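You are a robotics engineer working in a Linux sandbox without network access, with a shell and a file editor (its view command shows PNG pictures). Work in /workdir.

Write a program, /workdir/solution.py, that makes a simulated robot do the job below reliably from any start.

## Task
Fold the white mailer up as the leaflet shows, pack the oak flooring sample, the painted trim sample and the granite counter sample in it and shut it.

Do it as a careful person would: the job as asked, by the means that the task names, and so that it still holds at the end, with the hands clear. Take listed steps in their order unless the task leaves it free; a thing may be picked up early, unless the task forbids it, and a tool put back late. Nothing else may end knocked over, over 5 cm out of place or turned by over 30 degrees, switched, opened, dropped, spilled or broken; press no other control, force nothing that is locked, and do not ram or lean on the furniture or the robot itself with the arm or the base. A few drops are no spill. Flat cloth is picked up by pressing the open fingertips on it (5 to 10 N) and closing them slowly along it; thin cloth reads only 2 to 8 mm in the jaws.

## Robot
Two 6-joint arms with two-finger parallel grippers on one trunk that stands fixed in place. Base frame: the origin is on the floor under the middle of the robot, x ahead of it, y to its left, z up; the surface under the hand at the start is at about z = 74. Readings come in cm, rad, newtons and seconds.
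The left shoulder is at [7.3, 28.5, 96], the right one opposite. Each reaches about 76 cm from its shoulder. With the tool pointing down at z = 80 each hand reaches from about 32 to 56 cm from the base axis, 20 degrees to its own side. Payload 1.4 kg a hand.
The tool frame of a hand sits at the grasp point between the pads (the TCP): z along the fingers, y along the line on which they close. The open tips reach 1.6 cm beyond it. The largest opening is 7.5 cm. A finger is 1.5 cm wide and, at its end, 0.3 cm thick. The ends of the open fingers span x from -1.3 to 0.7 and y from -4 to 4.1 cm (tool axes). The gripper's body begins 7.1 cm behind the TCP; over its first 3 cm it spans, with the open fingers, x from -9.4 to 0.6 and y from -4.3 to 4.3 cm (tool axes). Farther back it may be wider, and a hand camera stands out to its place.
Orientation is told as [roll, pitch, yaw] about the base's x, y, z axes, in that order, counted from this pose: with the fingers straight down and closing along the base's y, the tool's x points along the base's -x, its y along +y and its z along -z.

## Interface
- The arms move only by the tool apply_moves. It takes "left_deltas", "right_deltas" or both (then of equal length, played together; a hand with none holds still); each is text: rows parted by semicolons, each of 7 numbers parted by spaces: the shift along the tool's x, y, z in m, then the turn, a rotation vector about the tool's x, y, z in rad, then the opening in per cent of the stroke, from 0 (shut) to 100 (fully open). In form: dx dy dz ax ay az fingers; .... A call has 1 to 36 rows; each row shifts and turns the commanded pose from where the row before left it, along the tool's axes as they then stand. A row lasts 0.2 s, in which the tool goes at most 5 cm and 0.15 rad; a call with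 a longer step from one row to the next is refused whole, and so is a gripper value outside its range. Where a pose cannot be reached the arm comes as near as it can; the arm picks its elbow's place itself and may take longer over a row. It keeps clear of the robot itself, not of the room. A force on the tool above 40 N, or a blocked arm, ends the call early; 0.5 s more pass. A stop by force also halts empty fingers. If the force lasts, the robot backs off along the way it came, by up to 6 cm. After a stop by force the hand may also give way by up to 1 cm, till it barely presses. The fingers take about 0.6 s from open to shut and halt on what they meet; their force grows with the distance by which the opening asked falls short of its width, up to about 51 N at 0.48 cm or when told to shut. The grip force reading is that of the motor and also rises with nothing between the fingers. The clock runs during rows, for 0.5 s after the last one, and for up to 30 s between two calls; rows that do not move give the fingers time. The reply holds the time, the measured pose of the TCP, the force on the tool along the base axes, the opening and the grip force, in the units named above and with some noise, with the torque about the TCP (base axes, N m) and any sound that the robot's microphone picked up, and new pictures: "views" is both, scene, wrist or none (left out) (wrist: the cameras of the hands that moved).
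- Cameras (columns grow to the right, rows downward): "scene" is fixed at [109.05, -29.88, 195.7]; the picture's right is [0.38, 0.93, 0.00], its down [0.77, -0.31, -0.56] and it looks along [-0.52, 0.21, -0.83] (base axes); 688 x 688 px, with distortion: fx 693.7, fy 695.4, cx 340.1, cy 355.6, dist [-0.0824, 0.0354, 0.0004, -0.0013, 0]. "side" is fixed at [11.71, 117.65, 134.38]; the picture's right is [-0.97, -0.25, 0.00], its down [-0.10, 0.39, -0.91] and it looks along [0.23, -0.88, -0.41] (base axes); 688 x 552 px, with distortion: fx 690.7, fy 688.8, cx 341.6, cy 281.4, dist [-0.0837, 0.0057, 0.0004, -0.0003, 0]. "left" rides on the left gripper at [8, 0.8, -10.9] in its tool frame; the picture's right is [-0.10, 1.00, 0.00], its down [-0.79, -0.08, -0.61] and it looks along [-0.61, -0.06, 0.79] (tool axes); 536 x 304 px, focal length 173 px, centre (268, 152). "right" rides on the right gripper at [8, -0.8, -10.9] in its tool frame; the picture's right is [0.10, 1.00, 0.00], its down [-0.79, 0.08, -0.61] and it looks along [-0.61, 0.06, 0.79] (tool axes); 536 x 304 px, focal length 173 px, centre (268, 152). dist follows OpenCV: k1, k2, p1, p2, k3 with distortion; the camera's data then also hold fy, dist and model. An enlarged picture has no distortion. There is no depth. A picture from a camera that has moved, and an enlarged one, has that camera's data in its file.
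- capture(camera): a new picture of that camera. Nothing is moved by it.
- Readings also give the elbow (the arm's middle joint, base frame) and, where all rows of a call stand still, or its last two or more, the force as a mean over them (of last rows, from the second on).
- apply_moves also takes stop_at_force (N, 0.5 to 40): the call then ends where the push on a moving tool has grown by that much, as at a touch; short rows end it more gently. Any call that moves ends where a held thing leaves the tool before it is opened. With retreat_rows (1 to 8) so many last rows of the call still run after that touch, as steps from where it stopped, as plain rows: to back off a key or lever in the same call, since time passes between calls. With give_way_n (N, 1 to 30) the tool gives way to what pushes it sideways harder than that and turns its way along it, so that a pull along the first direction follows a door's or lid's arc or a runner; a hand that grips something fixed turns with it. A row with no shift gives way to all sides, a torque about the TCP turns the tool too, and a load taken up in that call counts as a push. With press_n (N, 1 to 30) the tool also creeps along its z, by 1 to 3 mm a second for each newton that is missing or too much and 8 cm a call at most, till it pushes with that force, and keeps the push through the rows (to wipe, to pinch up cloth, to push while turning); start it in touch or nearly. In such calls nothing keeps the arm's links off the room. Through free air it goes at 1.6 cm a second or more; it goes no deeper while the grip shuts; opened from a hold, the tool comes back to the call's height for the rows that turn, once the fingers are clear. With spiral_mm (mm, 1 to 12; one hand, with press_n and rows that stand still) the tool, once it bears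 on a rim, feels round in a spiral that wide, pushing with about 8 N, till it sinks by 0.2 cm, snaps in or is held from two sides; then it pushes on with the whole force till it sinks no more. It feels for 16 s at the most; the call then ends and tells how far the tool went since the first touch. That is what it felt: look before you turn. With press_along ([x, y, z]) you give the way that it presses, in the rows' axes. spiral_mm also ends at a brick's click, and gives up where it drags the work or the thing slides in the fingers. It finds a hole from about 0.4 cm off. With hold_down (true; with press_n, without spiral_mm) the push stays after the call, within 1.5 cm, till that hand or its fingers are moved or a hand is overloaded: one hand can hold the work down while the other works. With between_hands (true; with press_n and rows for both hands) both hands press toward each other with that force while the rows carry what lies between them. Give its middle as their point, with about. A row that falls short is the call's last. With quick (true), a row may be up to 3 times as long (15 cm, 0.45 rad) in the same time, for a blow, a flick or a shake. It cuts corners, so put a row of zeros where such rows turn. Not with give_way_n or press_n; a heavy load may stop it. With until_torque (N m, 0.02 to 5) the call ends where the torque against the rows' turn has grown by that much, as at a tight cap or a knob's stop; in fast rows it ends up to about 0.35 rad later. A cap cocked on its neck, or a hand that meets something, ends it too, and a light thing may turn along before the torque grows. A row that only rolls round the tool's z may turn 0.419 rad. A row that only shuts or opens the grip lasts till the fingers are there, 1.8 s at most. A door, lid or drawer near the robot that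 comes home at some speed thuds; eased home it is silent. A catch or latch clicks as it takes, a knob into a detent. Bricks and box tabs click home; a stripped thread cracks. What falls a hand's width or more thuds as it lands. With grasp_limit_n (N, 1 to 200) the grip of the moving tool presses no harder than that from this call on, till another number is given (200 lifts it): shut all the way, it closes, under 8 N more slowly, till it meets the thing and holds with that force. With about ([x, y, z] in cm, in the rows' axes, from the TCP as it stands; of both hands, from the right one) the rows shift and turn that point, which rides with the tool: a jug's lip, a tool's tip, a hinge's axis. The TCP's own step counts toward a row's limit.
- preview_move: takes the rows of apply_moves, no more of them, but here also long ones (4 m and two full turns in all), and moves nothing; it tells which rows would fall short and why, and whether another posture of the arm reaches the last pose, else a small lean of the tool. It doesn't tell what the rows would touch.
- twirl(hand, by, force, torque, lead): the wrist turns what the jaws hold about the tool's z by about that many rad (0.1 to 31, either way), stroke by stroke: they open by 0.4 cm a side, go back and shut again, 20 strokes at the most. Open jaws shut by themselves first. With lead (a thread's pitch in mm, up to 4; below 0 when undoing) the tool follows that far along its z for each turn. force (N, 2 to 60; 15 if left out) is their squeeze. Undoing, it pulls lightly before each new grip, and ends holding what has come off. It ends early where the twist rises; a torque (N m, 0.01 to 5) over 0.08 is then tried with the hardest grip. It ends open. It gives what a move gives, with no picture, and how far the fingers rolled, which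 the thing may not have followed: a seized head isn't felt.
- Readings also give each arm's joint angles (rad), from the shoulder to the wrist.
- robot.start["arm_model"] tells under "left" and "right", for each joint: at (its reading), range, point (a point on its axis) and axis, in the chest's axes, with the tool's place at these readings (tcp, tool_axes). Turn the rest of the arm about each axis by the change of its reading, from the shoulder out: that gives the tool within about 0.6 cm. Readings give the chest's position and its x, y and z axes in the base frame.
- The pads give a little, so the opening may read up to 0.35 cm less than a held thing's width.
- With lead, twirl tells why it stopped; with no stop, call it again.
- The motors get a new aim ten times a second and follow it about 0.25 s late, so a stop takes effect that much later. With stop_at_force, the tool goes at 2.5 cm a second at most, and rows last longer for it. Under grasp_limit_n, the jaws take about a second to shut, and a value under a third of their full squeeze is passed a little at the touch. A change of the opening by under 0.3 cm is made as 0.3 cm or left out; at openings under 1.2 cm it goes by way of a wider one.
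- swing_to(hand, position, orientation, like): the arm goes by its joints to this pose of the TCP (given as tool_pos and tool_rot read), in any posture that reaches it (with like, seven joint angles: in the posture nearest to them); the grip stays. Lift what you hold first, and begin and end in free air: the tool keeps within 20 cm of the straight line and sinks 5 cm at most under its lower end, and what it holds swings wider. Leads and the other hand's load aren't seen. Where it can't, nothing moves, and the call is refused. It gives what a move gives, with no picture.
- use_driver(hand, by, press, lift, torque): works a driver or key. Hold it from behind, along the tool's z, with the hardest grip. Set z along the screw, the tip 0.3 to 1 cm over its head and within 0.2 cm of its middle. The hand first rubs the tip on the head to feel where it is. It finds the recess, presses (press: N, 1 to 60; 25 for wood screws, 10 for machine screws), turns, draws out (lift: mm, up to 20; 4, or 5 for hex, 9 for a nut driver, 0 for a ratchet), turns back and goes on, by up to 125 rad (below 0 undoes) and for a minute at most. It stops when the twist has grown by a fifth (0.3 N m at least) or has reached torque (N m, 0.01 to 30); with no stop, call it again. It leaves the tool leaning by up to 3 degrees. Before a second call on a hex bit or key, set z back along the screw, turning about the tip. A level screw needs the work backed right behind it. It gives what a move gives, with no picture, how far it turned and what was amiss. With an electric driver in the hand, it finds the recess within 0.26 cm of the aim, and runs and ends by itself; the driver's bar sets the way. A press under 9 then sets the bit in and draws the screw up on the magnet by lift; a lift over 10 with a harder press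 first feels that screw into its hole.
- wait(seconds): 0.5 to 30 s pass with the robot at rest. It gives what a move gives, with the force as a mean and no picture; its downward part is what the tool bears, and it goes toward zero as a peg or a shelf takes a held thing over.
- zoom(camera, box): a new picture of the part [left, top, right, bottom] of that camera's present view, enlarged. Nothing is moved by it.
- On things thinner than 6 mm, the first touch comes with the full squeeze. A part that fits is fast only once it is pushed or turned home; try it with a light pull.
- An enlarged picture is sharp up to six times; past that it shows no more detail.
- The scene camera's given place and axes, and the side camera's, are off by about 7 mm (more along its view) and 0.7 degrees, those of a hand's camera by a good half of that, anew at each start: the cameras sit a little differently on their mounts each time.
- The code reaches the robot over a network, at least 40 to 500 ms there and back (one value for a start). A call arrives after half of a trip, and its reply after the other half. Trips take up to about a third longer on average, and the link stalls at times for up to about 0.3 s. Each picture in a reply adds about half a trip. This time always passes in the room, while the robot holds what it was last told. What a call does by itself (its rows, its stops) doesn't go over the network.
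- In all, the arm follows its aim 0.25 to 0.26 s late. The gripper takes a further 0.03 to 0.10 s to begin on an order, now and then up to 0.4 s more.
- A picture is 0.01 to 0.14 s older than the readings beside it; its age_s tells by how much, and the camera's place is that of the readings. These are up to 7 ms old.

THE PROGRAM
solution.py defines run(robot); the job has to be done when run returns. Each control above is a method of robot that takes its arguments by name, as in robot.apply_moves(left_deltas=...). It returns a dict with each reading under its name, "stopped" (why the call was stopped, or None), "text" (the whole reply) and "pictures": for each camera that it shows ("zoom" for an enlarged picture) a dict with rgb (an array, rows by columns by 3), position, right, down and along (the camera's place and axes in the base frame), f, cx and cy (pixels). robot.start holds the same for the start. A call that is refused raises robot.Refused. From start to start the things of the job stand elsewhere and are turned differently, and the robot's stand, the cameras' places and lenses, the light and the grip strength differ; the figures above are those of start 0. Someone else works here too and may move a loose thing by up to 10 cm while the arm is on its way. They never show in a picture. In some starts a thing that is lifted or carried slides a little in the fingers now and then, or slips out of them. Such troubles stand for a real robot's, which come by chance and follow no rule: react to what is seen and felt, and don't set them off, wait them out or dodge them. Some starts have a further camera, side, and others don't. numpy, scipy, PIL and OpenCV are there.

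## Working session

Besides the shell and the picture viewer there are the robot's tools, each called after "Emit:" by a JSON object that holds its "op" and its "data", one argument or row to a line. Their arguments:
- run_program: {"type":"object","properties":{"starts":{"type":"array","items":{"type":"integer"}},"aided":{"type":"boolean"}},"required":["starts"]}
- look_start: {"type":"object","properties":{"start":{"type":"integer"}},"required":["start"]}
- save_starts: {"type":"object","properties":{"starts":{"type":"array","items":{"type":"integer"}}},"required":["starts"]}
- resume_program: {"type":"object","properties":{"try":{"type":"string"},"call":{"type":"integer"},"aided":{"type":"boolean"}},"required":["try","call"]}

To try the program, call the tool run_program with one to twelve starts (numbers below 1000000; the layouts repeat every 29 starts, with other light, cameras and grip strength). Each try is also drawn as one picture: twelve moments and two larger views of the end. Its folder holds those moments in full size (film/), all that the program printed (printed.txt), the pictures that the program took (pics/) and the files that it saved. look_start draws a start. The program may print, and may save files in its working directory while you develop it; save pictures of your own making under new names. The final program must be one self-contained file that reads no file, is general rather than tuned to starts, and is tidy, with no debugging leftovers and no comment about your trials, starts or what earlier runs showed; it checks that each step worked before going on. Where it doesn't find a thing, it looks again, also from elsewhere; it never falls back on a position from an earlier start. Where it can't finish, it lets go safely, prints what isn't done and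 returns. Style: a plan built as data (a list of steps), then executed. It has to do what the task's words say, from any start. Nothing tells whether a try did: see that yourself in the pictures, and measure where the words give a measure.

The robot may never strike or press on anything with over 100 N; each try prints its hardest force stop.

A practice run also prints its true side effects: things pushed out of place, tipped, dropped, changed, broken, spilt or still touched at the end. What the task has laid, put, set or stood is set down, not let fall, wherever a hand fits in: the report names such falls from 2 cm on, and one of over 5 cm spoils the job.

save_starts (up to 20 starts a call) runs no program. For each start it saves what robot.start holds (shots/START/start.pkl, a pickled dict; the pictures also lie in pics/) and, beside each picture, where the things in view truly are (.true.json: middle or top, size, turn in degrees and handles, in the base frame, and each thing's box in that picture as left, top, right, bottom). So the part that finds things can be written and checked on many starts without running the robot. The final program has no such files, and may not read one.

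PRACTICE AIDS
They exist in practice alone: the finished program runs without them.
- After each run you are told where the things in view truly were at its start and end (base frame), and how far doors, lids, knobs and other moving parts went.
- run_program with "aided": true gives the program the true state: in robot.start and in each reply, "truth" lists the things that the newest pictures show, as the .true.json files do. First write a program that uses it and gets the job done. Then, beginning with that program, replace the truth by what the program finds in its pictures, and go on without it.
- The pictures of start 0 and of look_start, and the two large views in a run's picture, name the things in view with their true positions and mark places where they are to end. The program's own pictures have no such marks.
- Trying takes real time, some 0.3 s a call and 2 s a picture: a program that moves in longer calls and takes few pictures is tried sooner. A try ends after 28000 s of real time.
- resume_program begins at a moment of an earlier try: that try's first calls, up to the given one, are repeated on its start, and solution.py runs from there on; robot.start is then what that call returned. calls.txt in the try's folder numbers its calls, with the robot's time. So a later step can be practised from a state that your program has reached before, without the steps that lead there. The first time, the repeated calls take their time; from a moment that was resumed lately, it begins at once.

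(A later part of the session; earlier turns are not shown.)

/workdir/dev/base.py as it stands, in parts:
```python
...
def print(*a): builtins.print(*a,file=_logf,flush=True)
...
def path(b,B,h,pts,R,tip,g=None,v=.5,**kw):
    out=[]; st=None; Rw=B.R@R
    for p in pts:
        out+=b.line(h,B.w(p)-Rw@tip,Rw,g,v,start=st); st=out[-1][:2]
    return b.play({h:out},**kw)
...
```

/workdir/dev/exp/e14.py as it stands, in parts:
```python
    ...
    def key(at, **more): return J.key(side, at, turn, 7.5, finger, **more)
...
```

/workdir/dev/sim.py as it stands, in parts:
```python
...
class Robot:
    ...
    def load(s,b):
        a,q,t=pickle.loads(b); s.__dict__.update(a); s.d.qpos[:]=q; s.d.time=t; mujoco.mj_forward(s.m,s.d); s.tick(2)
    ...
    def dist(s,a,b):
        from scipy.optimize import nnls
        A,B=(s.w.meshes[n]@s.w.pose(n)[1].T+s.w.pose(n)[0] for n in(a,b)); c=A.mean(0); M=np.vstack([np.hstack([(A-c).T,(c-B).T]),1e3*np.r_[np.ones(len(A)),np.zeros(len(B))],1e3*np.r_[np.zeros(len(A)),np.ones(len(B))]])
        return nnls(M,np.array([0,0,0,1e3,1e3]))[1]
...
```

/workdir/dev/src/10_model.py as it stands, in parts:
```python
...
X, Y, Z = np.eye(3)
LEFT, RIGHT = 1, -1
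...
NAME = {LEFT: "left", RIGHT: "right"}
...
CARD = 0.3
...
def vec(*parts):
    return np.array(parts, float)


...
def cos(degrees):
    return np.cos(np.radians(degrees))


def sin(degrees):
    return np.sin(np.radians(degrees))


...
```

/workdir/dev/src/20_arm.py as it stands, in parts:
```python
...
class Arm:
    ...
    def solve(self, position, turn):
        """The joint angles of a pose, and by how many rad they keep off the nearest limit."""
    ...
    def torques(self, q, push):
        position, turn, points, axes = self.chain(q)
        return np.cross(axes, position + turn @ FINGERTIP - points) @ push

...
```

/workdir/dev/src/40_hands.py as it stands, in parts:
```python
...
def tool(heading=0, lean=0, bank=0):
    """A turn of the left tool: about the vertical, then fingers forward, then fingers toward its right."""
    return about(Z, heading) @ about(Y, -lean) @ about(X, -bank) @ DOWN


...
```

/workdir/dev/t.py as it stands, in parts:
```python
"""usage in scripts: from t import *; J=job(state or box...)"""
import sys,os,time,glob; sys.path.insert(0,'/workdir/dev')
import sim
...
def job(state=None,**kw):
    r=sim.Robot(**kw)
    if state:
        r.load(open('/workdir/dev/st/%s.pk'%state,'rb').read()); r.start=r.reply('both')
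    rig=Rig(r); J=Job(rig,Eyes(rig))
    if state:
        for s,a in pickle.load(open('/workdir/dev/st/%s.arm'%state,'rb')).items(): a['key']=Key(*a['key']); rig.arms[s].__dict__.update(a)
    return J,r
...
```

```bash
cd /workdir; cat dev/sim.py
```

```text
"""My own rough stand-in for the robot and the blank, for planning motions."""
import sys,os; sys.path.insert(0,os.path.dirname(__file__))
import numpy as np, mujoco, cv2, pickle
from scipy.spatial.transform import Rotation as Rot
from scipy.spatial import ConvexHull
from blank import PANELS,CARD
from kin import Kin
R0=np.diag([-1.,1,-1]); rv=lambda v:Rot.from_rotvec(v).as_matrix(); logr=lambda R:Rot.from_matrix(R).as_rotvec()
KP=np.array([70,69,63,15.7,12.8,11.2]); KD=np.array([5,5,5,1.2,1.1,.9]); FR=np.array([.3,.7,.65,.14,.12,.07])
HANDS=('left','right'); SIDE={'left':1,'right':-1}
S=lambda v:' '.join('%.6f'%(x/100) for x in np.ravel(v))
def boxv(x0,x1,y0,y1,z0,z1): return np.array([(x,y,z) for x in(x0,x1) for y in(y0,y1) for z in(z0,z1)],float)
def cyl(a,b,r,n=10):
    a,b=np.array(a,float),np.array(b,float); d=(b-a)/np.linalg.norm(b-a); u=np.cross(d,[.3,.5,.81]); u/=np.linalg.norm(u); v=np.cross(d,u)
    return np.array([p+r*(u*np.cos(t)+v*np.sin(t)) for p in(a,b) for t in np.arange(n)*2*np.pi/n])
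SAMPLES={'oak flooring sample':((10,5.4,1.6),.06,(120,62,38)),'painted trim sample':((9,5.4,1.6),.045,(110,140,105)),'granite counter sample':((7.6,5,1.6),.164,(110,100,95))}
class World:
    def __init__(s,box,samples,edge=26.,mu_card=.4,mu_pad=1.,mu_fin=.7,mu_table=.35):
        s.meshes={}; s.col={}; 
        def G(name,v,col,attr=''):
            s.meshes[name]=np.array(v,float); s.col[name]=col; return '<geom name="%s" type="mesh" mesh="%s" %s/>'%(name,name,attr)
        def arm(h):
            k=h[0]; bit,oth=(2,4) if k=='l' else (4,2); A='contype="%d" conaffinity="1" friction="%.2f .003 .0001" priority="2" mass="%%g"'%(bit,mu_fin); D=(45,45,48)
            J=lambda i,ax:'<joint name="%s%d" axis="%s" armature="%g" damping="%g" frictionloss="%g" solreffriction="0.005 1" solimpfriction="0.99 0.999 0.001"/>'%(k,i,ax,.03 if i<3 else .004,KD[i],FR[i])
            fing=''
            for sg,f in((1,'p'),(-1,'n')):
                M=lambda v:np.array(v,float)*[1,sg,1]; th=lambda z:.3+(1.6-z)*.29
                sec=lambda z,x0,y0=.06:[(x0,y0,z),(.55,y0,z),(x0,th(z)*.6,z),(.55,th(z),z)]
                fing+='<body name="%s%s" gravcomp="1"><joint name="%s%s" type="slide" axis="0 %d 0" range="0 .0375" armature="1.5" damping="120" solreflimit=".004 1"/>'%(k,f,k,f,sg)
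                fing+=G(k+f+'pad',M([(x,y,z) for y in(0,.1) for x,z in((-.6,1.6),(.55,1.6),(.55,-3),(-2.4,-3),(-2.4,-.3))]),D,(A%.005).replace('%.2f .003'%mu_fin,'%.2f .003'%mu_pad)+' condim="4"')
                fing+=G(k+f+'blade',M(sec(1.6,-.6)+sec(-2.4,-4.8)+sec(-4.4,-6.8)),D,A%.03)
                fing+=G(k+f+'web',M([(x,y,z) for y in(.06,1.3) for x,z in((-4.8,-2.4),(-9.4,-4.4),(-4.8,-4.4))]),D,A%.01)
                fing+=G(k+f+'base',M(boxv(-9.4,.6,.06,2.1,-5.6,-4.4)),D,A%.03)+'</body>'
            hand=G(k+'rail',boxv(-9.4,.6,-4.3,4.3,-7.8,-5.65),D,A%.2)+G(k+'barrel',cyl((-4.43,0,-7.8),(-4.43,0,-13.5),2.9),D,A%.25)+G(k+'motor',boxv(-9.4,-7.3,-1.4,1.4,-11,-7.8),D,A%.03)
            hand+=G(k+'mast',boxv(-1.6,8.4,-.45+.4*SIDE[h],.45+.4*SIDE[h],-12.6,-11.7),D,A%.01)+G(k+'cam',boxv(-1,1,-1,1,-1,1)@rv([0,.66,0])+[8.65,.85*SIDE[h],-11.75],D,A%.02)
            e=Kin.L2*np.array([-np.sin(Kin.BEND),0,np.cos(Kin.BEND)])
            return ('<body name="%sb0" pos="%s" gravcomp="1">'%(k,S([6,30*SIDE[h],96]))+J(0,'0 0 1')+G(k+'sh',cyl((2,-3,0),(2,3,0),3.4),D,A%.5)+
              '<body pos="%s" gravcomp="1">'%S([2,0,0])+J(1,'0 1 0')+G(k+'up',cyl((0,0,0),(0,0,Kin.L1),3),(200,200,205),A%1)+
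              '<body pos="%s" gravcomp="1">'%S([0,0,Kin.L1])+J(2,'0 1 0')+G(k+'fore',cyl((-6,0,2),e,2.7),(200,200,205),A%.8)+G(k+'elb',cyl((0,-3.5,0),(0,3.5,0),3.4),D,A%.2)+
              '<body pos="%s" gravcomp="1">'%S(e)+J(3,'0 1 0')+G(k+'w1',cyl((0,-3.3,0),(0,3.3,0),3),D,A%.3)+G(k+'w2',cyl((2.9,0,Kin.L3),(7,0,Kin.L3),3),D,A%.1)+G(k+'w3',boxv(2,5,-2,2,0,Kin.L3),D,A%.1)+
              '<body pos="%s" gravcomp="1">'%S([0,0,Kin.L3])+J(4,'1 0 0')+G(k+'w4',cyl((0,0,-2.5),(0,0,3.1),2.9),D,A%.3)+
              '<body name="%stool" pos="%s" gravcomp="1">'%(k,S(Kin.TOOL))+J(5,'0 0 1').replace('<joint','<joint pos="%s"'%S(-Kin.TOOL))+hand+fing+'</body>'*6)
        s.len={}
        def panel(n,o0):
            par,o,ax,poly=PANELS[n]; o=np.array([*o,0.]); p=np.array(poly,float)
            x='<body name="%s" pos="%s">'%(n,S(o-o0))
            if par is None: x='<body name="floor" pos="%s" euler="0 0 %g"><joint type="free" name="floor" armature=".002"/>'%(S([box[0],box[1],74+CARD/2]),np.radians(box[2]))
            else:
                a=np.array(ax,float); on=p[np.abs((p-o[:2])@[-a[1],a[0]])<1e-3]@a; s.len[n]=on.max()-on.min()
                x+='<joint name="%s" axis="%g %g 0" range="-2 3.002" armature="%g" damping="%g" stiffness="1" solreflimit=".004 1" solimplimit=".99 .999 .001"/>'%(n,*ax,2e-5*s.len[n],6e-4*s.len[n])
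            if 'ear' in n: p[:,0]=np.sign(p[:,0])*np.maximum(np.abs(p[:,0]),np.where(np.abs(p[:,1])>9.1,5.75,5.75)+.25)
            x+=G(n,[(a-o[0],b-o[1],z) for a,b in p for z in(-CARD/2,CARD/2)],(215,200,180),'density="160" contype="1" conaffinity="7" friction="%g .001 .0001"'%mu_card)
            return x+''.join(panel(c,o) for c in PANELS if PANELS[c][0]==n)+'</body>'
        body=arm('left')+arm('right')+panel('floor',np.zeros(3))
        for n,(x,y,yaw,*z) in samples.items():
            d,m,c=SAMPLES[n]; k=n.split()[0]; body+='<body name="%s" pos="%s" euler="0 0 %g"><freejoint name="%s"/>'%(k,S([x,y,74.8+sum(z)]),np.radians(yaw),k)+G(k,boxv(-1,1,-1,1,-1,1)*d/2,c,'mass="%g" contype="1" conaffinity="7" friction=".45 .002 .0001"'%m)+'</body>'
        st='<geom name="table" type="box" pos="%s" size="%s" contype="1" conaffinity="7" priority="1" friction="%g .001 .0001"/>'%(S([edge+45,-5,72]),S([45,62,2]),mu_table); s.meshes['table']=boxv(-45,45,-62,62,-2,2); s.col['table']=(205,145,80)
        st+=G('beam',boxv(-5,13,-38,38,85,91.5),(30,30,33),'contype="1" conaffinity="1"')+G('leaflet',[(edge+47+dx+t,y,z) for dx,z in((0,74),(9,100)) for t in(0,.5) for y in(-2,45)],(220,215,205),'contype="1" conaffinity="7"')
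        ex=''.join('<exclude body1="%s" body2="%s"/>'%(a+k,b+k) for k in'LR' for a,b in(('outer','inner'),))+''.join('<exclude body1="floor" body2="inner%s"/>'%k for k in 'LR')
        xml='<mujoco><compiler angle="radian"/><option timestep=".002" integrator="implicitfast" cone="elliptic" impratio="20"><flag multiccd="enable"/></option><default><geom solref=".005 1" solimp=".99 .999 .0003"/></default><asset>'+''.join('<mesh name="%s" vertex="%s"/>'%(n,S(v)) for n,v in s.meshes.items() if n!='table')+'</asset><worldbody>'+st+body+'</worldbody><contact>'+ex+'</contact><equality>'+''.join('<joint joint1="%sp" joint2="%sn" solref=".004 1" solimp=".99 .999 .001"/>'%(k,k) for k in'lr')+'</equality></mujoco>'
        s.m=m=mujoco.MjModel.from_xml_string(xml); s.d=mujoco.MjData(m); s.faces={}
        for n,v in s.meshes.items():
            h=ConvexHull(v); F={}
            for e,t in zip(h.equations,h.simplices): F.setdefault(tuple(np.round(e,3)),set()).update(t)
            out=[]
            for e,idx in F.items():
                p=v[list(idx)]; c=p.mean(0); u=(p[0]-c); w=np.cross(e[:3],u); out.append((np.array(e[:3]),p[np.argsort(np.arctan2((p-c)@w,(p-c)@u))]))
            s.faces[n]=out
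    def pose(s,n):
        g=s.m.geom(n)
        if n=='table': return s.d.geom_xpos[g.id]*100,np.eye(3)
        b=g.bodyid[0]; return s.d.xpos[b]*100,s.d.xmat[b].reshape(3,3)
    def draw(s,pos,C,f,W,H,cx=None,cy=None,lines=True):
        cx=W/2 if cx is None else cx; cy=H/2 if cy is None else cy
        im=np.zeros((H,W,3),'u1'); im[:]=(120,100,85); zb=np.zeros((H,W),'f4'); L=np.array([.35,.25,.9])
        for n,F in s.faces.items():
            p,R=s.pose(n); A=C.T@R; t=C.T@(p-pos)
            for nr,v in F:
                q=v@A.T+t; nc=A@nr; d=nc@q[0]
                if d>=-1e-4 or q[:,2].max()<1.5: continue
                if q[:,2].min()<1.5:
                    o=[]
                    for a,b in zip(q,np.roll(q,-1,0)):
                        if a[2]>=1.5: o.append(a)
                        if (a[2]-1.5)*(b[2]-1.5)<0: o.append(a+(b-a)*(1.5-a[2])/(b[2]-a[2]))
                    q=np.array(o)
                u=q[:,:2]/q[:,2:]*f+[cx,cy]; x0,y0=np.maximum(np.floor(u.min(0)),0).astype(int); x1,y1=np.minimum(np.ceil(u.max(0))+1,[W,H]).astype(int)
                if x1<=x0 or y1<=y0: continue
                mk=np.zeros((y1-y0,x1-x0),'u1'); pts=np.round((u-[x0,y0])*16).astype('i4'); cv2.fillConvexPoly(mk,pts,1,8,4)
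                if lines: cv2.polylines(mk,[pts],True,2,1,8,4)
                iz=(nc[0]*(np.arange(x0,x1)-cx)[None]/f+nc[1]*(np.arange(y0,y1)-cy)[:,None]/f+nc[2])/d; iz=np.minimum(iz,1/q[:,2].min())
                k=(mk>0)&(iz>zb[y0:y1,x0:x1]); zb[y0:y1,x0:x1][k]=iz[k]; c=np.array(s.col[n],float)
                if n in PANELS and abs(nr[2])<.5: c=np.array([95.,65,40])
                if lines and c[0]<50: c=c*2.2 if n[0]=='l' else c*[2.6,2,2]
                c=c*(.62+.38*((R@nr)@L))
                im[y0:y1,x0:x1][k]=c; im[y0:y1,x0:x1][k&(mk==2)]=c*.55
        return im
class Refused(Exception): pass
class Robot:
    Refused=Refused
    def __init__(s,box=(38,0,0),samples=None,edge=26.,seed=0,err=0.,crease=.75,pics=False,**kw):
        if samples is None: samples={'oak flooring sample':(48,36,30),'painted trim sample':(52,-35,100),'granite counter sample':(38,-38,10)}
        s.w=World(box,samples,edge,**kw); s.m,s.d=m,d=s.w.m,s.w.d; i=m.joint('floor').dofadr[0]; m.dof_armature[i:i+3]=.15; m.dof_armature[i+3:i+6]=.001; mujoco.mj_setConst(m,d); s.rng=rng=np.random.default_rng(seed); s.K={h:Kin(SIDE[h]) for h in HANDS}; s.names=list(samples); s.pics=pics
        s.qi={h:np.array([m.joint(h[0]+str(i)).qposadr[0] for i in range(6)]) for h in HANDS}; s.vi={h:np.array([m.joint(h[0]+str(i)).dofadr[0] for i in range(6)]) for h in HANDS}
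        s.fq={h:[m.joint(h[0]+f).qposadr[0] for f in'pn'] for h in HANDS}; s.fv={h:[m.joint(h[0]+f).dofadr[0] for f in'pn'] for h in HANDS}
        s.off={h:err*rng.normal(size=6)*np.radians([.3,.3,.4,.8,.6,.8]) for h in HANDS}; s.mount={h:(err*rng.normal(size=3)*.2,err*rng.normal(size=3)*.004) for h in HANDS}
        s.cmd={'left':(np.array([27,0.,95]),R0),'right':(np.array([27,-28.,99]),R0)}; s.aim={h:s.K[h].ik(*s.cmd[h])[0] for h in HANDS}; s.servo={h:s.aim[h].copy() for h in HANDS}
        s.g={h:7.5 for h in HANDS}; s.gs=dict(s.g); s.lim={h:35. for h in HANDS}
        for h in HANDS: d.qpos[s.qi[h]]=s.aim[h]+s.off[h]; d.qpos[s.fq[h]]=.0375
        s.cn=list(s.w.len); s.cj=np.array([m.joint(n).id for n in s.cn]); s.cq=m.jnt_qposadr[s.cj]; s.cl=np.array([s.w.len[n] for n in s.cn]); n=len(s.cn)
        s.org=np.zeros(n); s.sg=np.ones(n); s.set=np.zeros(n); s.emax=np.zeros(n); s.Mc=crease; s.locked=set(); s.sounds=[]; s.film=[]; s.every=0; s.hits={}; s.near={}; s.calls=0
        s.own={h:[m.geom(g).id for g in s.w.meshes if g[0]==h[0] and m.geom(g).contype[0] in(2,4) and g[1:] not in('sh','up','elb','ppad','npad')] for h in HANDS}
        mujoco.mj_forward(m,d); s.tick(10); s.start=s.reply('both')
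    STATE='cmd aim servo g gs lim org sg set emax locked'.split()
    def save(s): return pickle.dumps(({k:getattr(s,k) for k in s.STATE},s.d.qpos.copy(),s.d.time))
    def load(s,b):
        a,q,t=pickle.loads(b); s.__dict__.update(a); s.d.qpos[:]=q; s.d.time=t; mujoco.mj_forward(s.m,s.d); s.tick(2)
    def angles(s): return dict(zip(s.cn,np.degrees(s.d.qpos[s.cq])))
    def tick(s,n=1):
        m,d=s.m,s.d
        for _ in range(n):
            th=np.degrees(d.qpos[s.cq]); rest=s.org+s.sg*s.set; fl=s.sg*(th-rest)<-8; s.org[fl]=rest[fl]; s.sg[fl]*=-1; s.set[fl]=0
            e=s.sg*(th-s.org); s.set=np.where(e>8,np.maximum(s.set,np.minimum(.5*e-1,e-8)),s.set); s.set+=np.where((e>8)&(s.set<.6*e),(.6*e-s.set)*.02/4,0); s.emax=np.maximum(s.emax,np.abs(th))
            k=s.Mc*s.cl/np.maximum(10,.5*s.emax)*57.3/100; rest=s.org+s.sg*s.set; A=dict(zip(s.cn,th))
            for c in'LR':
                if c not in s.locked and A['outer'+c]>82 and A['top'+c]+A['inner'+c]+A['outer'+c]>265 and A['top'+c]>50: s.locked.add(c); s.sounds.append('a click')
                if c in s.locked:
                    for n in('outer','top','inner'): i=s.cn.index(n+c); k[i]=4; rest[i]=90
            m.jnt_stiffness[s.cj]=k; m.qpos_spring[s.cq]=np.radians(rest)
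            for h in HANDS: s.servo[h]+=(s.aim[h]-s.servo[h])*.14; s.gs[h]+=np.clip(s.g[h]-s.gs[h],-.25,.25)
            for _ in range(5):
                for h in HANDS:
                    d.qfrc_applied[s.vi[h]]=KP*(s.servo[h]+s.off[h]-d.qpos[s.qi[h]]); w=d.qpos[s.fq[h]].sum()*100
                    d.qfrc_applied[s.fv[h]]=np.clip(106*(s.gs[h]-w-(.5 if s.gs[h]<.01 else 0)),-s.lim[h],51)
                mujoco.mj_step(m,d,2)
            if s.every and int(d.time/s.every)!=int((d.time-.02)/s.every): s.snap()
    def snap(s,tag=''): s.film.append((s.d.time,tag,s.d.qpos.copy()))
    def touching(s):
        out={}; f=np.zeros(6)
        for i,c in enumerate(s.d.contact):
            a,b=(s.m.geom(g).name for g in c.geom); ra,rb=(s.m.geom_contype[g]>1 for g in c.geom)
            if ra or rb or 'leaflet' in(a,b) or 'beam' in(a,b):
                mujoco.mj_contactForce(s.m,s.d,i,f); k=(a,b) if ra else (b,a); out[k]=out.get(k,0)+f[0]
        return out
    def gap(s):
        best=(99,'',''); B=s.m.geom('beam').id; X=s.d.geom_xpos; rb=s.m.geom_rbound
        for a,b in[(a,b) for a in s.own['left'] for b in s.own['right']]+[(a,B) for h in HANDS for a in s.own[h]]:
            if (np.linalg.norm(X[a]-X[b])-rb[a]-rb[b])*100<min(best[0],5):
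                x=s.dist(s.m.geom(a).name,s.m.geom(b).name)-(.8 if b==B else 0)
                if x<best[0]: best=(x,s.m.geom(a).name,s.m.geom(b).name)
        return best
    def dist(s,a,b):
        from scipy.optimize import nnls
        A,B=(s.w.meshes[n]@s.w.pose(n)[1].T+s.w.pose(n)[0] for n in(a,b)); c=A.mean(0); M=np.vstack([np.hstack([(A-c).T,(c-B).T]),1e3*np.r_[np.ones(len(A)),np.zeros(len(B))],1e3*np.r_[np.zeros(len(A)),np.ones(len(B))]])
        return nnls(M,np.array([0,0,0,1e3,1e3]))[1]
    def read(s,h): q=s.d.qpos[s.qi[h]]-s.off[h]; return q,*s.K[h].fk(q)
    def force(s,h):
        q,p,R=s.read(h); J=s.K[h].jac(q,p); J[:3]/=100; t=KP*(s.servo[h]-q)-KD*s.d.qvel[s.vi[h]]; return -np.linalg.solve(J@J.T+1e-4*np.eye(6),J@t)
    def truth(s):
        p,R=s.w.pose('floor'); T=[{'name':'white mailer','centre':list(p),'yaw':np.degrees(np.arctan2(R[1,0],R[0,0]))-90,'tilt':np.degrees(np.arccos(min(1,R[2,2])))}]
        N={'fear':'front ear','bear':'back ear','outer':'outer wall','top':'wall top','inner':'inner wall','wing':'lid wing','front':'front wall','back':'back wall','lid':'lid','tuck':'tuck flap'}
        for n,a in s.angles().items(): T.append({'name':'white mailer '+(N[n] if n in N else {'L':'left ','R':'right '}[n[-1]]+N[n[:-1]]),'now':a})
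        for n in s.names: p,R=s.w.pose(n.split()[0]); T.append({'name':n,'centre':list(p),'yaw':np.degrees(np.arctan2(R[1,0],R[0,0]))})
        return T
    def camera(s,name):
        if name in HANDS:
            k=SIDE[name]; c=np.array([8,.8*k,-10.9]); C=np.array([[-.1*k,1,0],[-.79,-.08*k,-.61],[-.61,-.06*k,.79]]).T; C=Rot.from_matrix(C).as_matrix()
            _,p,R=s.read(name); pt,Rt=s.w.pose(name[0]+'rail'); dp,dr=s.mount[name]; nom=(p+R@c,R@C); tr=(pt+Rt@(c+dp),Rt@rv(dr)@C); f,W,H=173,536,304
        else:
            pos=np.array([20,95,140.]); al=np.array([40,0,74])-pos; al/=np.linalg.norm(al); r=np.cross(al,[0,0,1]); r/=np.linalg.norm(r); nom=tr=(pos,np.c_[r,np.cross(al,r),al]); f,W,H=690,688,552
        return nom,tr,f,W,H
    def picture(s,name,box=None):
        nom,tr,f,W,H=s.camera(name); cx,cy=W/2,H/2
        if box is not None: k=min(W/(box[2]-box[0]),H/(box[3]-box[1])); f*=k; cx=(cx-box[0])*k; cy=(cy-box[1])*k; W,H=int((box[2]-box[0])*k),int((box[3]-box[1])*k)
        rgb=cv2.resize(s.w.draw(*tr,2*f,2*W,2*H,2*cx+.5,2*cy+.5,False),(W,H),interpolation=cv2.INTER_AREA) if s.pics else np.zeros((H,W,3),'u1')
        return dict(rgb=rgb,position=nom[0],right=nom[1][:,0],down=nom[1][:,1],along=nom[1][:,2],f=f,cx=cx,cy=cy)
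    def reply(s,views=None,stopped=None,**ex):
        s.calls+=1; r={'t':round(s.d.time,1),'stopped':stopped,'text':' '.join(s.sounds),'pictures':{},'truth':s.truth(),**ex}; s.sounds=[]
        for h in HANDS:
            q,p,R=s.read(h); F=s.force(h); k=-SIDE[h]; w=s.d.qpos[s.fq[h]].sum()*100
            r.update({h+'_tool_pos':list(np.round(p,2)),h+'_tool_rot':list(Rot.from_matrix(R@R0).as_euler('xyz')),h+'_force':[round(float(x),1) for x in F[:3]],h+'_wrist_torque':list(F[3:]),h+'_gripper_width':round(float(w),2),h+'_gripper_force':float(abs(s.d.qfrc_applied[s.fv[h][0]])),h+'_joint angles':[k*q[0],q[1],0,q[2],q[3],k*q[4]+np.pi/2,k*q[5]]})
        for c in{'both':('scene','side','left','right'),'scene':('scene','side'),'wrist':HANDS}.get(views,()): r['pictures'][c]=s.picture(c)
        return r
    def apply_moves(s,left_deltas=None,right_deltas=None,views=None,stop_at_force=None,grasp_limit_n=None,quick=False):
        rows={h:np.array([r.split() for r in t.split(';')],float) for h,t in(('left',left_deltas),('right',right_deltas)) if t}; n=len(next(iter(rows.values()))); k=3 if quick else 1
        for h,r in rows.items():
            if len(r)!=n or n>36 or np.linalg.norm(r[:,:3],axis=1).max()>.0501*k or np.linalg.norm(r[:,3:6],axis=1).max()>.1501*k or r[:,6].min()<0 or r[:,6].max()>100: raise Refused('bad rows')
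            if grasp_limit_n: s.lim[h]=min(35,grasp_limit_n)
        s.tick(12); ex={}; stopped=None; F0={h:s.force(h)[:3] for h in rows}
        for i in range(n):
            a={h:s.cmd[h] for h in rows}; N=10
            if stop_at_force: N=max(10,int(max(np.linalg.norm(r[i,:3]) for r in rows.values())*100/2.5/.02))
            for j in range(1,N+1):
                for h,r in rows.items():
                    p,R=a[h]; p=p+R@r[i,:3]*100*j/N; R=R@rv(r[i,3:6]*j/N); q,mg=s.K[h].ik(p,R); s.cmd[h]=(p,R); s.g[h]=r[i,6]*.075
                    if mg<0: ex[h+' hand out of reach, approached as far as the arm can']='row %d q %s margin %.2f'%(i+1,np.round(q,2),mg); q=np.clip(q,s.K[h].lo,s.K[h].hi)
                    s.aim[h]=q
                s.tick()
                if j%5==0:
                    for h in rows:
                        F=s.force(h)[:3]; u=a[h][1]@rows[h][i,:3]; u=u/(np.linalg.norm(u)+1e-9)
                        if np.linalg.norm(F)>46 or (stop_at_force and -(F-F0[h])@u>stop_at_force): stopped='force %s %.0f'%(h,np.linalg.norm(F))
                    if stopped: break
            for k,v in s.touching().items(): s.hits[k]=max(s.hits.get(k,0),v)
            g=s.gap()
            if g[0]<s.near.get('d',99): s.near={'d':round(g[0],1),'a':g[1],'b':g[2],'t':round(s.d.time,1)}
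            if stopped:
                for h in rows: s.cmd[h]=s.read(h)[1:]; s.aim[h]=s.read(h)[0]
                break
            if all(np.abs(r[i,:6]).max()<1e-7 for r in rows.values()):
                for _ in range(40):
                    if all(abs(s.g[h]-s.gs[h])<.01 for h in rows): break
                    s.tick()
        for h in rows:
            if any(k.startswith(h) for k in ex): s.cmd[h]=s.K[h].fk(s.aim[h])
        s.tick(25); return s.reply(views,stopped,**ex)
    def wait(s,seconds): s.tick(int(seconds/.02)); return s.reply()
    def capture(s,camera): s.tick(10); r={k:v for k,v in s.reply().items() if not k.startswith(HANDS)}; r['pictures'][camera]=s.picture(camera); return r
    def zoom(s,camera,box): s.tick(10); r={k:v for k,v in s.reply().items() if not k.startswith(HANDS)}; r['pictures']['zoom']=s.picture(camera,box); return r
    def sheet(s,views=((-60,25),),cols=4,size=420,span=44,film=None,at=(0,0,6),out='/workdir/pics/m.png'):
        q0=s.d.qpos.copy(); ims=[]
        for t,tag,q in film or s.film:
            s.d.qpos[:]=q; mujoco.mj_kinematics(s.m,s.d); p,R=s.w.pose('floor'); c=p+R@np.array(at,float)
            for az,el in views:
                az,el=np.radians([az,el]); al=-np.array([-np.cos(az)*np.cos(el),-np.sin(az)*np.cos(el),np.sin(el)]); r=np.cross(al,[0,0,1]); r/=np.linalg.norm(r)
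                keep=s.w.faces; s.w.faces={k:v for k,v in keep.items() if k not in('beam','leaflet') and k[1:] not in('sh','up','elb','fore')}
                im=s.w.draw(c-150*al,np.c_[r,np.cross(al,r),al],size*150/span,size,int(size*.8))[...,::-1].copy(); s.w.faces=keep
                cv2.putText(im,'%.1f %s'%(t,tag),(3,14),0,.5,(0,255,255),1); ims.append(im)
        while len(ims)%cols: ims.append(ims[0]*0)
        cv2.imwrite(out,np.vstack([np.hstack(ims[i:i+cols]) for i in range(0,len(ims),cols)])); s.d.qpos[:]=q0; mujoco.mj_forward(s.m,s.d)
if __name__=='__main__':
    import time; r=Robot(pics=True); t=time.time(); r.wait(5); print('5s in',time.time()-t,r.d.ncon,r.reply()['left_tool_pos']); r.snap(); r.sheet(views=((-60,25),(0,40)),cols=2,size=700,span=90)
    t=time.time(); r.capture('left'); print(time.time()-t)
```

View /workdir/start0/pics/000_scene.png

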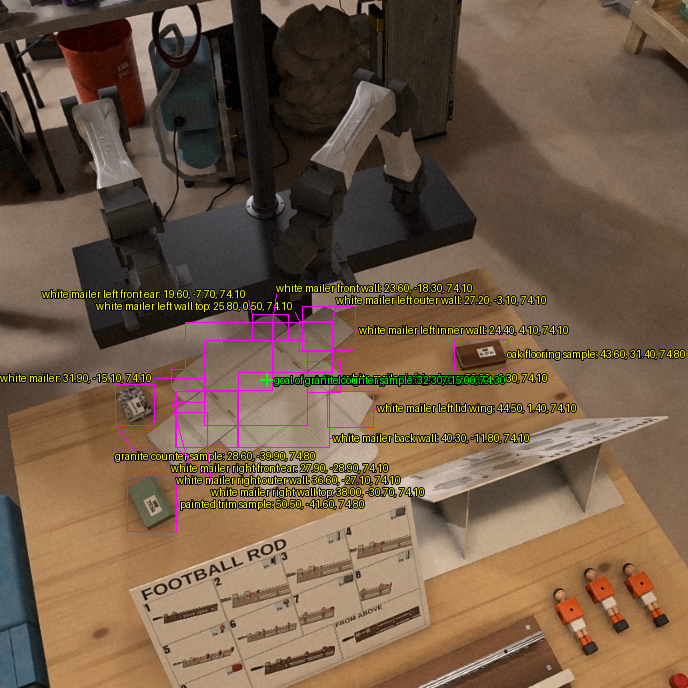

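```bash
cd /workdir; cat dev/lg.sh dev/calls.py; grep -n "" runs/013_start9/log.txt | tail -42 | cut -c1-220; cut -c1-90 runs/013_start9/calls.txt | sed -n 80,108p
```

```text
#!/bin/bash
# usage: lg.sh 008_start7  -> one line per look
python3 - "$@" <<'P'
import sys,re
t=open('/workdir/runs/%s/log.txt'%sys.argv[1]).read()
t=t.replace(' \n         ',' | ').replace('np.float64','')
t=re.sub(r'\[\s+','[',t); t=re.sub(r'  +',' ',t); t=re.sub(r'\.(\s|\])',r'\1',t)
if len(sys.argv)>2 and sys.argv[2]=='s': t=re.sub(r' \| .*','',t)
print('\n'.join(l[:260] for l in t.split('\n')))
P
import sys,pickle,numpy as np
from scipy.spatial.transform import Rotation as Rot
np.set_printoptions(suppress=True,precision=2,linewidth=200)
R=pickle.load(open('/workdir/runs/%s/rec.pkl'%sys.argv[1],'rb')); h=sys.argv[2]; fin=int(sys.argv[3]); sd=1 if h=='left' else -1
box=None
for i,(n,kw,r,p) in enumerate(R):
    for t in r.get('truth') or []:
        if t['name']=='white mailer': box=t
    if str(i) in sys.argv[4:] and h+'_tool_pos' in r:
        B=Rot.from_euler('z',box['yaw']+90,degrees=True).as_matrix(); T=Rot.from_euler('xyz',r[h+'_tool_rot']).as_matrix()@np.diag([-1,1,-1.])
        tip=B.T@(np.array(r[h+'_tool_pos'])+T@[0,sd*fin*r[h+'_gripper_width']/2,1.6]-[*box['centre'][:2],74])
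        print(sys.argv[1],i,'tip',tip,'F',B.T@r[h+'_force'],'rot',np.degrees(Rot.from_matrix(B.T@T@np.diag([-1,1,-1.])).as_euler('xyz')).round(0),'gap',r[h+'_gripper_width'])
30:         l tip [8.6 8.9 8.6] gap 0.00 F [-7.  2. -0.] r tip [ 2.8 -5.1 -0. ] gap 0.00 F [ 1. -1. 23.]
31:== lift_inner_wall [1] call 42
32:12 inner lifted t93 [41.2 -0.9 -1. ] tilt 0 lbe=88 liw=19 
33:         l tip [ 0.4 17.2  9.4] gap 5.02 F [-1. -0. -1.] r tip [-0.2 -3.1 -0. ] gap 0.00 F [ 2. -0. 21.]
34:== fold_back_ear [-1] call 49
35:13 ear lifted   t104 [41.2 -0.9 -1. ] tilt 0 lbe=88 liw=19 rbe=33 
36:         l tip [ 2.6  4.9 -0. ] gap 0.00 F [-0.  1. 22.] r tip [ 8.4 -7.4  7.9] gap 5.02 F [-4. -2. -2.]
37:14 ear folded   t111 [41.2 -0.9 -1. ] tilt 0 lbe=88 liw=19 rbe=89 
38:         l tip [ 2.6  4.9 -0. ] gap 0.00 F [-0.  1. 22.] r tip [ 8.6 -8.7  8.8] gap 0.00 F [-2.  1. -2.]
39:== lift_inner_wall [-1] call 56
40:15 inner lifted t123 [41.3 -0.8 -1. ] tilt 0 lbe=88 liw=19 rbe=89 riw=19 
41:         l tip [-0.3  3.2 -0. ] gap 0.00 F [ 0.  2. 22.] r tip [  0.2 -16.9   9.5] gap 4.97 F [ 0. -0. -1.]
42:== raise_back_wall [] call 63
43:16 over ear     t130 [41.3 -0.8 -1. ] tilt 0 lbe=88 liw=19 rbe=89 riw=19 
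44:         l tip [8.5 9.4 7.6] gap 4.05 F [-10.   5.  -0.] r tip [ -1.6 -13.5   0.3] gap 0.00 F [ 1.  1. 14.]
45:17 back half    t135 [41.1 -0.7 -1. ] tilt 0 bw=41 lbe=89 liw=19 rbe=89 riw=19 
46:         l tip [6.6 9.2 3.8] gap 0.19 F [ 5. -3.  1.] r tip [ -1.4 -13.6   0.3] gap 0.00 F [ 1. -1. 14.]
47:18 over ear     t139 [41.1 -0.7 -1. ] tilt 0 bw=41 lbe=89 liw=19 rbe=89 riw=19 
48:         l tip [6.5 9.2 3.8] gap 0.19 F [2. 0. 3.] r tip [ 6.  -8.8  9.6] gap 4.00 F [-3. -1.  0.]
49:19 both         t142 [40.9 -1.1 -1. ] tilt 0 bw=41 lbe=88 liw=19 rbe=91 riw=19 
50:         l tip [6.7 9.3 3.8] gap 0.22 F [ 3. -1.  2.] r tip [ 6.  -8.6  3.5] gap 0.22 F [-3.  0.  1.]
51:20 left off     t144 [41.  -1.1 -2. ] tilt 0 bw=41 lbe=88 liw=19 rbe=91 riw=19 
52:         l tip [1.3 9.2 8.8] gap 4.02 F [ 4. -1. -3.] r tip [ 6.  -8.7  3.6] gap 0.19 F [-2. -1.  1.]
53:21 back held    t147 [41.3 -1.3 -4. ] tilt 0 bw=89 lbe=88 liw=19 rbe=88 riw=19 
54:         l tip [0.7 9.5 8.7] gap 4.02 F [ 1. -0. -1.] r tip [ 3.  -8.5  3.1] gap 0.19 F [0. 1. 8.]
55:== roll_side [1] call 82
56:22 outer up     t158 [41.2 -1.3 -4. ] tilt 0 bw=89 lbe=89 low=84 lwt=8 liw=32 rbe=89 riw=19 
57:         l tip [ 1.1  7.2 12.3] gap 0.00 F [ 3. -0. -1.] r tip [ 3.1 -8.5  3.1] gap 0.19 F [-0. -0.  7.]
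58:23 inner down   t160 [41.6 -1.4 -6. ] tilt 0 bw=89 lbe=90 low=90 lwt=14 liw=118 rbe=87 riw=19 
59:         l tip [1.5 7.8 4.5] gap 4.02 F [-4.  4.  3.] r tip [ 3.  -8.5  3.1] gap 0.19 F [-2.  1.  8.]
60:24 pinched      t163 [41.5 -1.5 -5. ] tilt 0 bw=89 lbe=90 low=90 lwt=53 liw=126 rbe=88 riw=19 
61:         l tip [1.7 9.1 4.1] gap 0.92 F [-1.  3.  2.] r tip [ 2.9 -8.5  3.1] gap 0.19 F [-1.  0.  8.]
62:== release_back_ear [] call 91
63:25 ear let go   t166 [41.6 -1.7 -5. ] tilt 1 bw=89 lbe=90 low=90 lwt=56 liw=124 rbe=87 riw=19 
64:         l tip [1.5 9.3 4. ] gap 0.81 F [1. 1. 3.] r tip [-1.3 -8.8  6. ] gap 2.00 F [ 3.  2. -3.]
65:== roll_side [-1] call 95
66:26 outer up     t177 [41.7 -1.7 -4. ] tilt 1 bw=89 lbe=90 low=90 lwt=57 liw=123 rbe=89 row=86 rwt=9 riw=34 
67:         l tip [1.6 9.2 4. ] gap 0.81 F [-0.  1.  2.] r tip [ 0.7 -7.2 12. ] gap 0.00 F [-2. -2.  1.]
68:27 inner down   t180 [41.7 -1.7 -4. ] tilt 1 bw=89 lbe=90 low=90 lwt=57 liw=123 rbe=89 row=89 rwt=14 riw=130 
69:         l tip [1.6 9.3 4. ] gap 0.81 F [-1.  1.  2.] r tip [ 2.  -7.4  4.3] gap 3.97 F [1. 1. 1.]
70:28 pinched      t182 [41.3 -1.8 -6. ] tilt 0 bw=89 lbe=90 low=90 lwt=57 liw=123 rbe=90 row=90 rwt=55 riw=124 
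71:         l tip [1.6 9.4 4.1] gap 0.81 F [ 0. -1.  2.] r tip [ 1.9 -8.4  3.9] gap 0.81 F [-1. -3.  0.]
80 146.8 s capture
81 147.0 s capture
82 147.1 s zoom
83 151.8 s apply_moves
84 157.6 s apply_moves
85 157.7 s zoom
86 160.4 s apply_moves
87 160.5 s zoom
88 163.0 s apply_moves
89 163.1 s capture
90 163.3 s capture
91 163.4 s zoom
92 165.5 s apply_moves
93 165.6 s capture
94 165.8 s capture
95 165.9 s zoom
96 171.0 s apply_moves
97 176.8 s apply_moves
98 176.9 s zoom
99 179.7 s apply_moves
100 179.8 s zoom
101 182.3 s apply_moves
102 182.4 s capture
103 182.7 s capture
104 182.8 s zoom
```

```bash
cd /workdir; ls shots/0 shots/0/pics; python3 - <<'P'
import json,glob,numpy as np
for s in range(29):
    T={}
    for f in glob.glob('shots/%d/pics/*.true.json'%s)+glob.glob('shots/%d/*.true.json'%s):
        d=json.load(open(f)); d=d if isinstance(d,list) else d.get('things',d)
        for t in d: T[t['name']]=t
    b=T['white mailer']; h=(b['yaw']+90+180)%360-180; o='%2d (%2.0f,%3.0f,%3.0f)'%(s,*b['centre'][:2],h)
    for n in ('oak flooring sample','painted trim sample','granite counter sample'):
        if n not in T: o+=' | none'; continue
        t=T[n]; c=np.array(t['centre'][:2]); sd=np.sign(c[1]-b['centre'][1]); v=c-[6,30*sd]; az=np.degrees(np.arctan2(v[1],v[0]))
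        o+=' | %2.0f,%3.0f r%2.0f rel%3.0f'%(*c,np.linalg.norm(v),(t['yaw']-az+90)%180-90)
    print(o)
print([ (k,v) for k,v in T['oak flooring sample'].items()]); print(sorted(k for k in T if 'mailer' not in k or 'leaf' in k))
P
```

```text
shots/0:
pics
start.pkl

shots/0/pics:
000_left.json
000_left.png
000_left.true.json
000_right.json
000_right.png
000_right.true.json
000_scene.json
000_scene.png
000_scene.true.json
000_side.json
000_side.png
000_side.true.json
 0 (32,-15, 21) | 44, 31 r38 rel 78 | 50,-42 r46 rel 25 | 29,-40 r25 rel 35
 1 (27, -9, 24) | 46, 24 r41 rel 65 | 50,-26 r44 rel-21 | 32,-36 r27 rel 26
 2 (29, -7,  4) | 36, 26 r31 rel 77 | 54,-32 r48 rel-52 | 47,-44 r43 rel 78
 3 (30,  4, -2) | 41, 31 r35 rel 55 | 38,-40 r33 rel-69 | 48,-21 r44 rel-18
 4 (31, -7, -7) | 33, 26 r27 rel 33 | 50,-46 r47 rel 64 | 28,-42 r25 rel-28
 5 (41, -5,-19) | 60, 30 r54 rel-79 | 57,-32 r51 rel 46 | 40,-34 r35 rel 34
 6 (47, -2,-35) | 54, 34 r48 rel-76 | 54,-38 r49 rel-77 | 33,-34 r27 rel 26
 7 (36, -7, -5) | 52, 19 r48 rel 25 | 50,-34 r44 rel 51 | 33,-38 r28 rel-31
 8 (28,  2,-28) | 26, 43 r24 rel-70 | 42,-40 r38 rel-63 | 27,-29 r21 rel 29
 9 (42, -3,  8) | 52, 43 r47 rel-40 | 63,-23 r58 rel-85 | 66,-35 r61 rel-64
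10 (38,-14,  2) | 52, 16 r49 rel-62 | 55,-35 r49 rel-36 | 48,-46 r45 rel 23
11 (42, -3,-11) | 58, 37 r52 rel-32 | 73,-24 r67 rel-68 | 46,-36 r41 rel-64
12 (43, -5, 18) | 51, 34 r45 rel -2 | 68,-21 r62 rel-47 | 55,-44 r51 rel-33
13 (39, -1,-37) | 34, 29 r28 rel-12 | 48,-38 r43 rel  7 | 30,-37 r25 rel 41
14 (41, 11,-11) | 39, 47 r37 rel-57 | 64,-12 r61 rel-21 | 45,-21 r40 rel 27
15 (28,-10,-26) | 34, 34 r28 rel 79 | 46,-38 r41 rel-49 | 26,-34 r21 rel -4
16 (44,  1,-13) | 56, 37 r50 rel 23 | 56,-35 r50 rel-38 | 68,-23 r63 rel-11
17 (43, -3,  2) | 37, 32 r31 rel-20 | 43,-41 r38 rel-75 | 56,-28 r51 rel -6
18 (44,-14, -6) | 47, 25 r41 rel-22 | 61,-42 r56 rel-62 | 48,-51 r47 rel 77
19 (36,-24,-47) | 71,-20 r82 rel 70 | 38,-56 r42 rel 13 |  9,-47 r17 rel  4
20 (46,  9, 11) | 54, 47 r51 rel 40 | 69,-14 r65 rel 32 | 50,-25 r44 rel 12
21 (43, -1, -4) | 47, 40 r42 rel-89 | 32,-21 r28 rel 59 | 52,-38 r47 rel 43
22 (42,  9,-19) | 46, 39 r41 rel-14 | 53,-21 r48 rel 39 | 40,-26 r34 rel-15
23 (43, -4,-17) | 57, 27 r51 rel-61 | 68,-28 r62 rel-34 | 55,-40 r50 rel-35
24 (41,  4, -1) | 59, 36 r54 rel -4 | 62,-28 r57 rel 46 | 37,-32 r31 rel-88
25 (39,  4, -9) | 41, 39 r36 rel-52 | 53,-32 r47 rel 11 | 56,-18 r51 rel-88
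26 (39,  8,-15) | 40, 41 r35 rel 16 | 46,-35 r41 rel-19 | 49,-20 r44 rel-59
27 (33,  4, 10) | 48, 39 r43 rel  6 | 50,-36 r45 rel 49 | 52,-16 r48 rel-24
28 (35, -6,-25) | 44, 28 r38 rel-16 | 48,-53 r48 rel 43 | 55,-32 r49 rel 78
[('name', 'oak flooring sample'), ('centre', [43.5, 27.8, 74.8]), ('size', [10.0, 5.4, 1.6]), ('yaw', -19.0), ('tilt', 0), ('foot_top_z', [74.0, 75.6]), ('box', [363, 125, 416, 169])]
['granite counter sample', 'oak flooring sample', 'painted trim sample']
```

```bash
cd /workdir
cat > dev/static.py <<'E'
"""static clearance of commanded poses"""
from t import *
import mujoco
def put(J,r,keys):
    mg=9
    for s,k in keys.items():
        a=J.rig.arms[s]; q,m=a.solve(k.position,k.turn); q=q+a.torques(q,k.push)/a.STIFFNESS; mg=min(mg,m,(q-a.LOW).min(),(a.HIGH-q).min()); h=NAME[s]
        r.d.qpos[r.qi[h]]=q; r.d.qpos[r.fq[h]]=k.gap/200
    mujoco.mj_kinematics(r.m,r.d); return mg
def gap(r,cap=7):
    best=(cap,'',''); B=r.m.geom('beam').id; X=r.d.geom_xpos; rb=r.m.geom_rbound
    P=[((np.linalg.norm(X[a]-X[b])-rb[a]-rb[b])*100,a,b) for a in r.own['left'] for b in r.own['right']]+[(X[a][0]*100-rb[a]*100-13.8,a,B) for h in sim.HANDS for a in r.own[h]]
    for lo,a,b in sorted(P):
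        if lo>best[0]: break
        x=r.dist(r.m.geom(a).name,r.m.geom(b).name)-(.8 if b==B else 0)
        if x<best[0]: best=(round(x,1),r.m.geom(a).name,r.m.geom(b).name)
    return best
POSES={'A':(33,-4,-15),'B':(37,0,0),'C':(41,0,0)}
E
cat > /tmp/s1.py <<'E'
import sys; sys.path.insert(0,'/workdir/dev')
from static import *
J,r=job(); rng=np.random.default_rng(0); out=[]
def score(p):
    yp,dy,h,l,b=p; worst=(9,)
    for pl in POSES.values():
        J.eyes.place=vec(*pl); hold=J.key(RIGHT,(4.3,-(yp+dy),CARD),tool(h,l,b),push=-22*Z); a=38
        k=J.key(LEFT,(-5.4-7.06*cos(a),yp,7.06*sin(a)),tool(-90,0,-12),4,-1,push=10*vec(cos(a),0,-sin(a))+2*vec(sin(a),0,cos(a)))
        m=put(J,r,{LEFT:k,RIGHT:hold})
        if m<.05: return (-9+m,)
        worst=min(worst,gap(r))
    return worst
for i in range(500):
    p=np.round([rng.choice([-1,1])*rng.uniform(2.8,8),rng.uniform(-1.5,1.5),rng.uniform(-120,30),rng.uniform(-15,30),rng.uniform(-25,35)],1); out.append((score(p),tuple(p)))
for o in sorted(out,reverse=True)[:14]: print(o[0],np.array(o[1]))
E
time python3 /tmp/s1.py
```

```text
(4.0, 'lw2', 'beam') [  6.3  -0.4 -33.6  10.4  31.2]
(3.9, 'lw2', 'beam') [  5.5  -0.6 -47.1  25.   31. ]
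(3.7, 'lw2', 'beam') [  4.7   1.3 -22.9  11.5  31.8]
(3.2, 'lnweb', 'rcam') [ 5.4 -0.1  3.4 -7.2 26.1]
(3.1, 'lpbase', 'rw2') [  3.8   1.4 -19.3   8.9  25.5]
(2.9, 'lpbase', 'rw3') [  3.6  -0.7 -10.4  10.6  29. ]
(2.8, 'lpbase', 'rw1') [ 7.6 -1.4  9.4  2.2 28.7]
(2.7, 'lw2', 'beam') [ -3.   -0.8 -12.8 -10.   34.5]
(2.7, 'lrail', 'rw1') [ 5.4 -0.8  3.8  4.5 25.7]
(2.6, 'lw2', 'beam') [ -3.3  -1.2 -59.6  14.9  24.2]
(2.5, 'lw2', 'beam') [ -4.2  -1.4 -32.8   4.1  14.5]
(2.5, 'lpbase', 'rw3') [ 5.8 -0.5 -6.2  7.2 24.4]
(2.4, 'lw1', 'rfore') [ -5.4  -0.1 -54.1   1.6  16.2]
(2.4, 'lpbase', 'rcam') [ -3.8  -1.2 -33.   -1.6  15.3]
real	0m4.331s
user	0m4.285s
sys	0m0.091s
```

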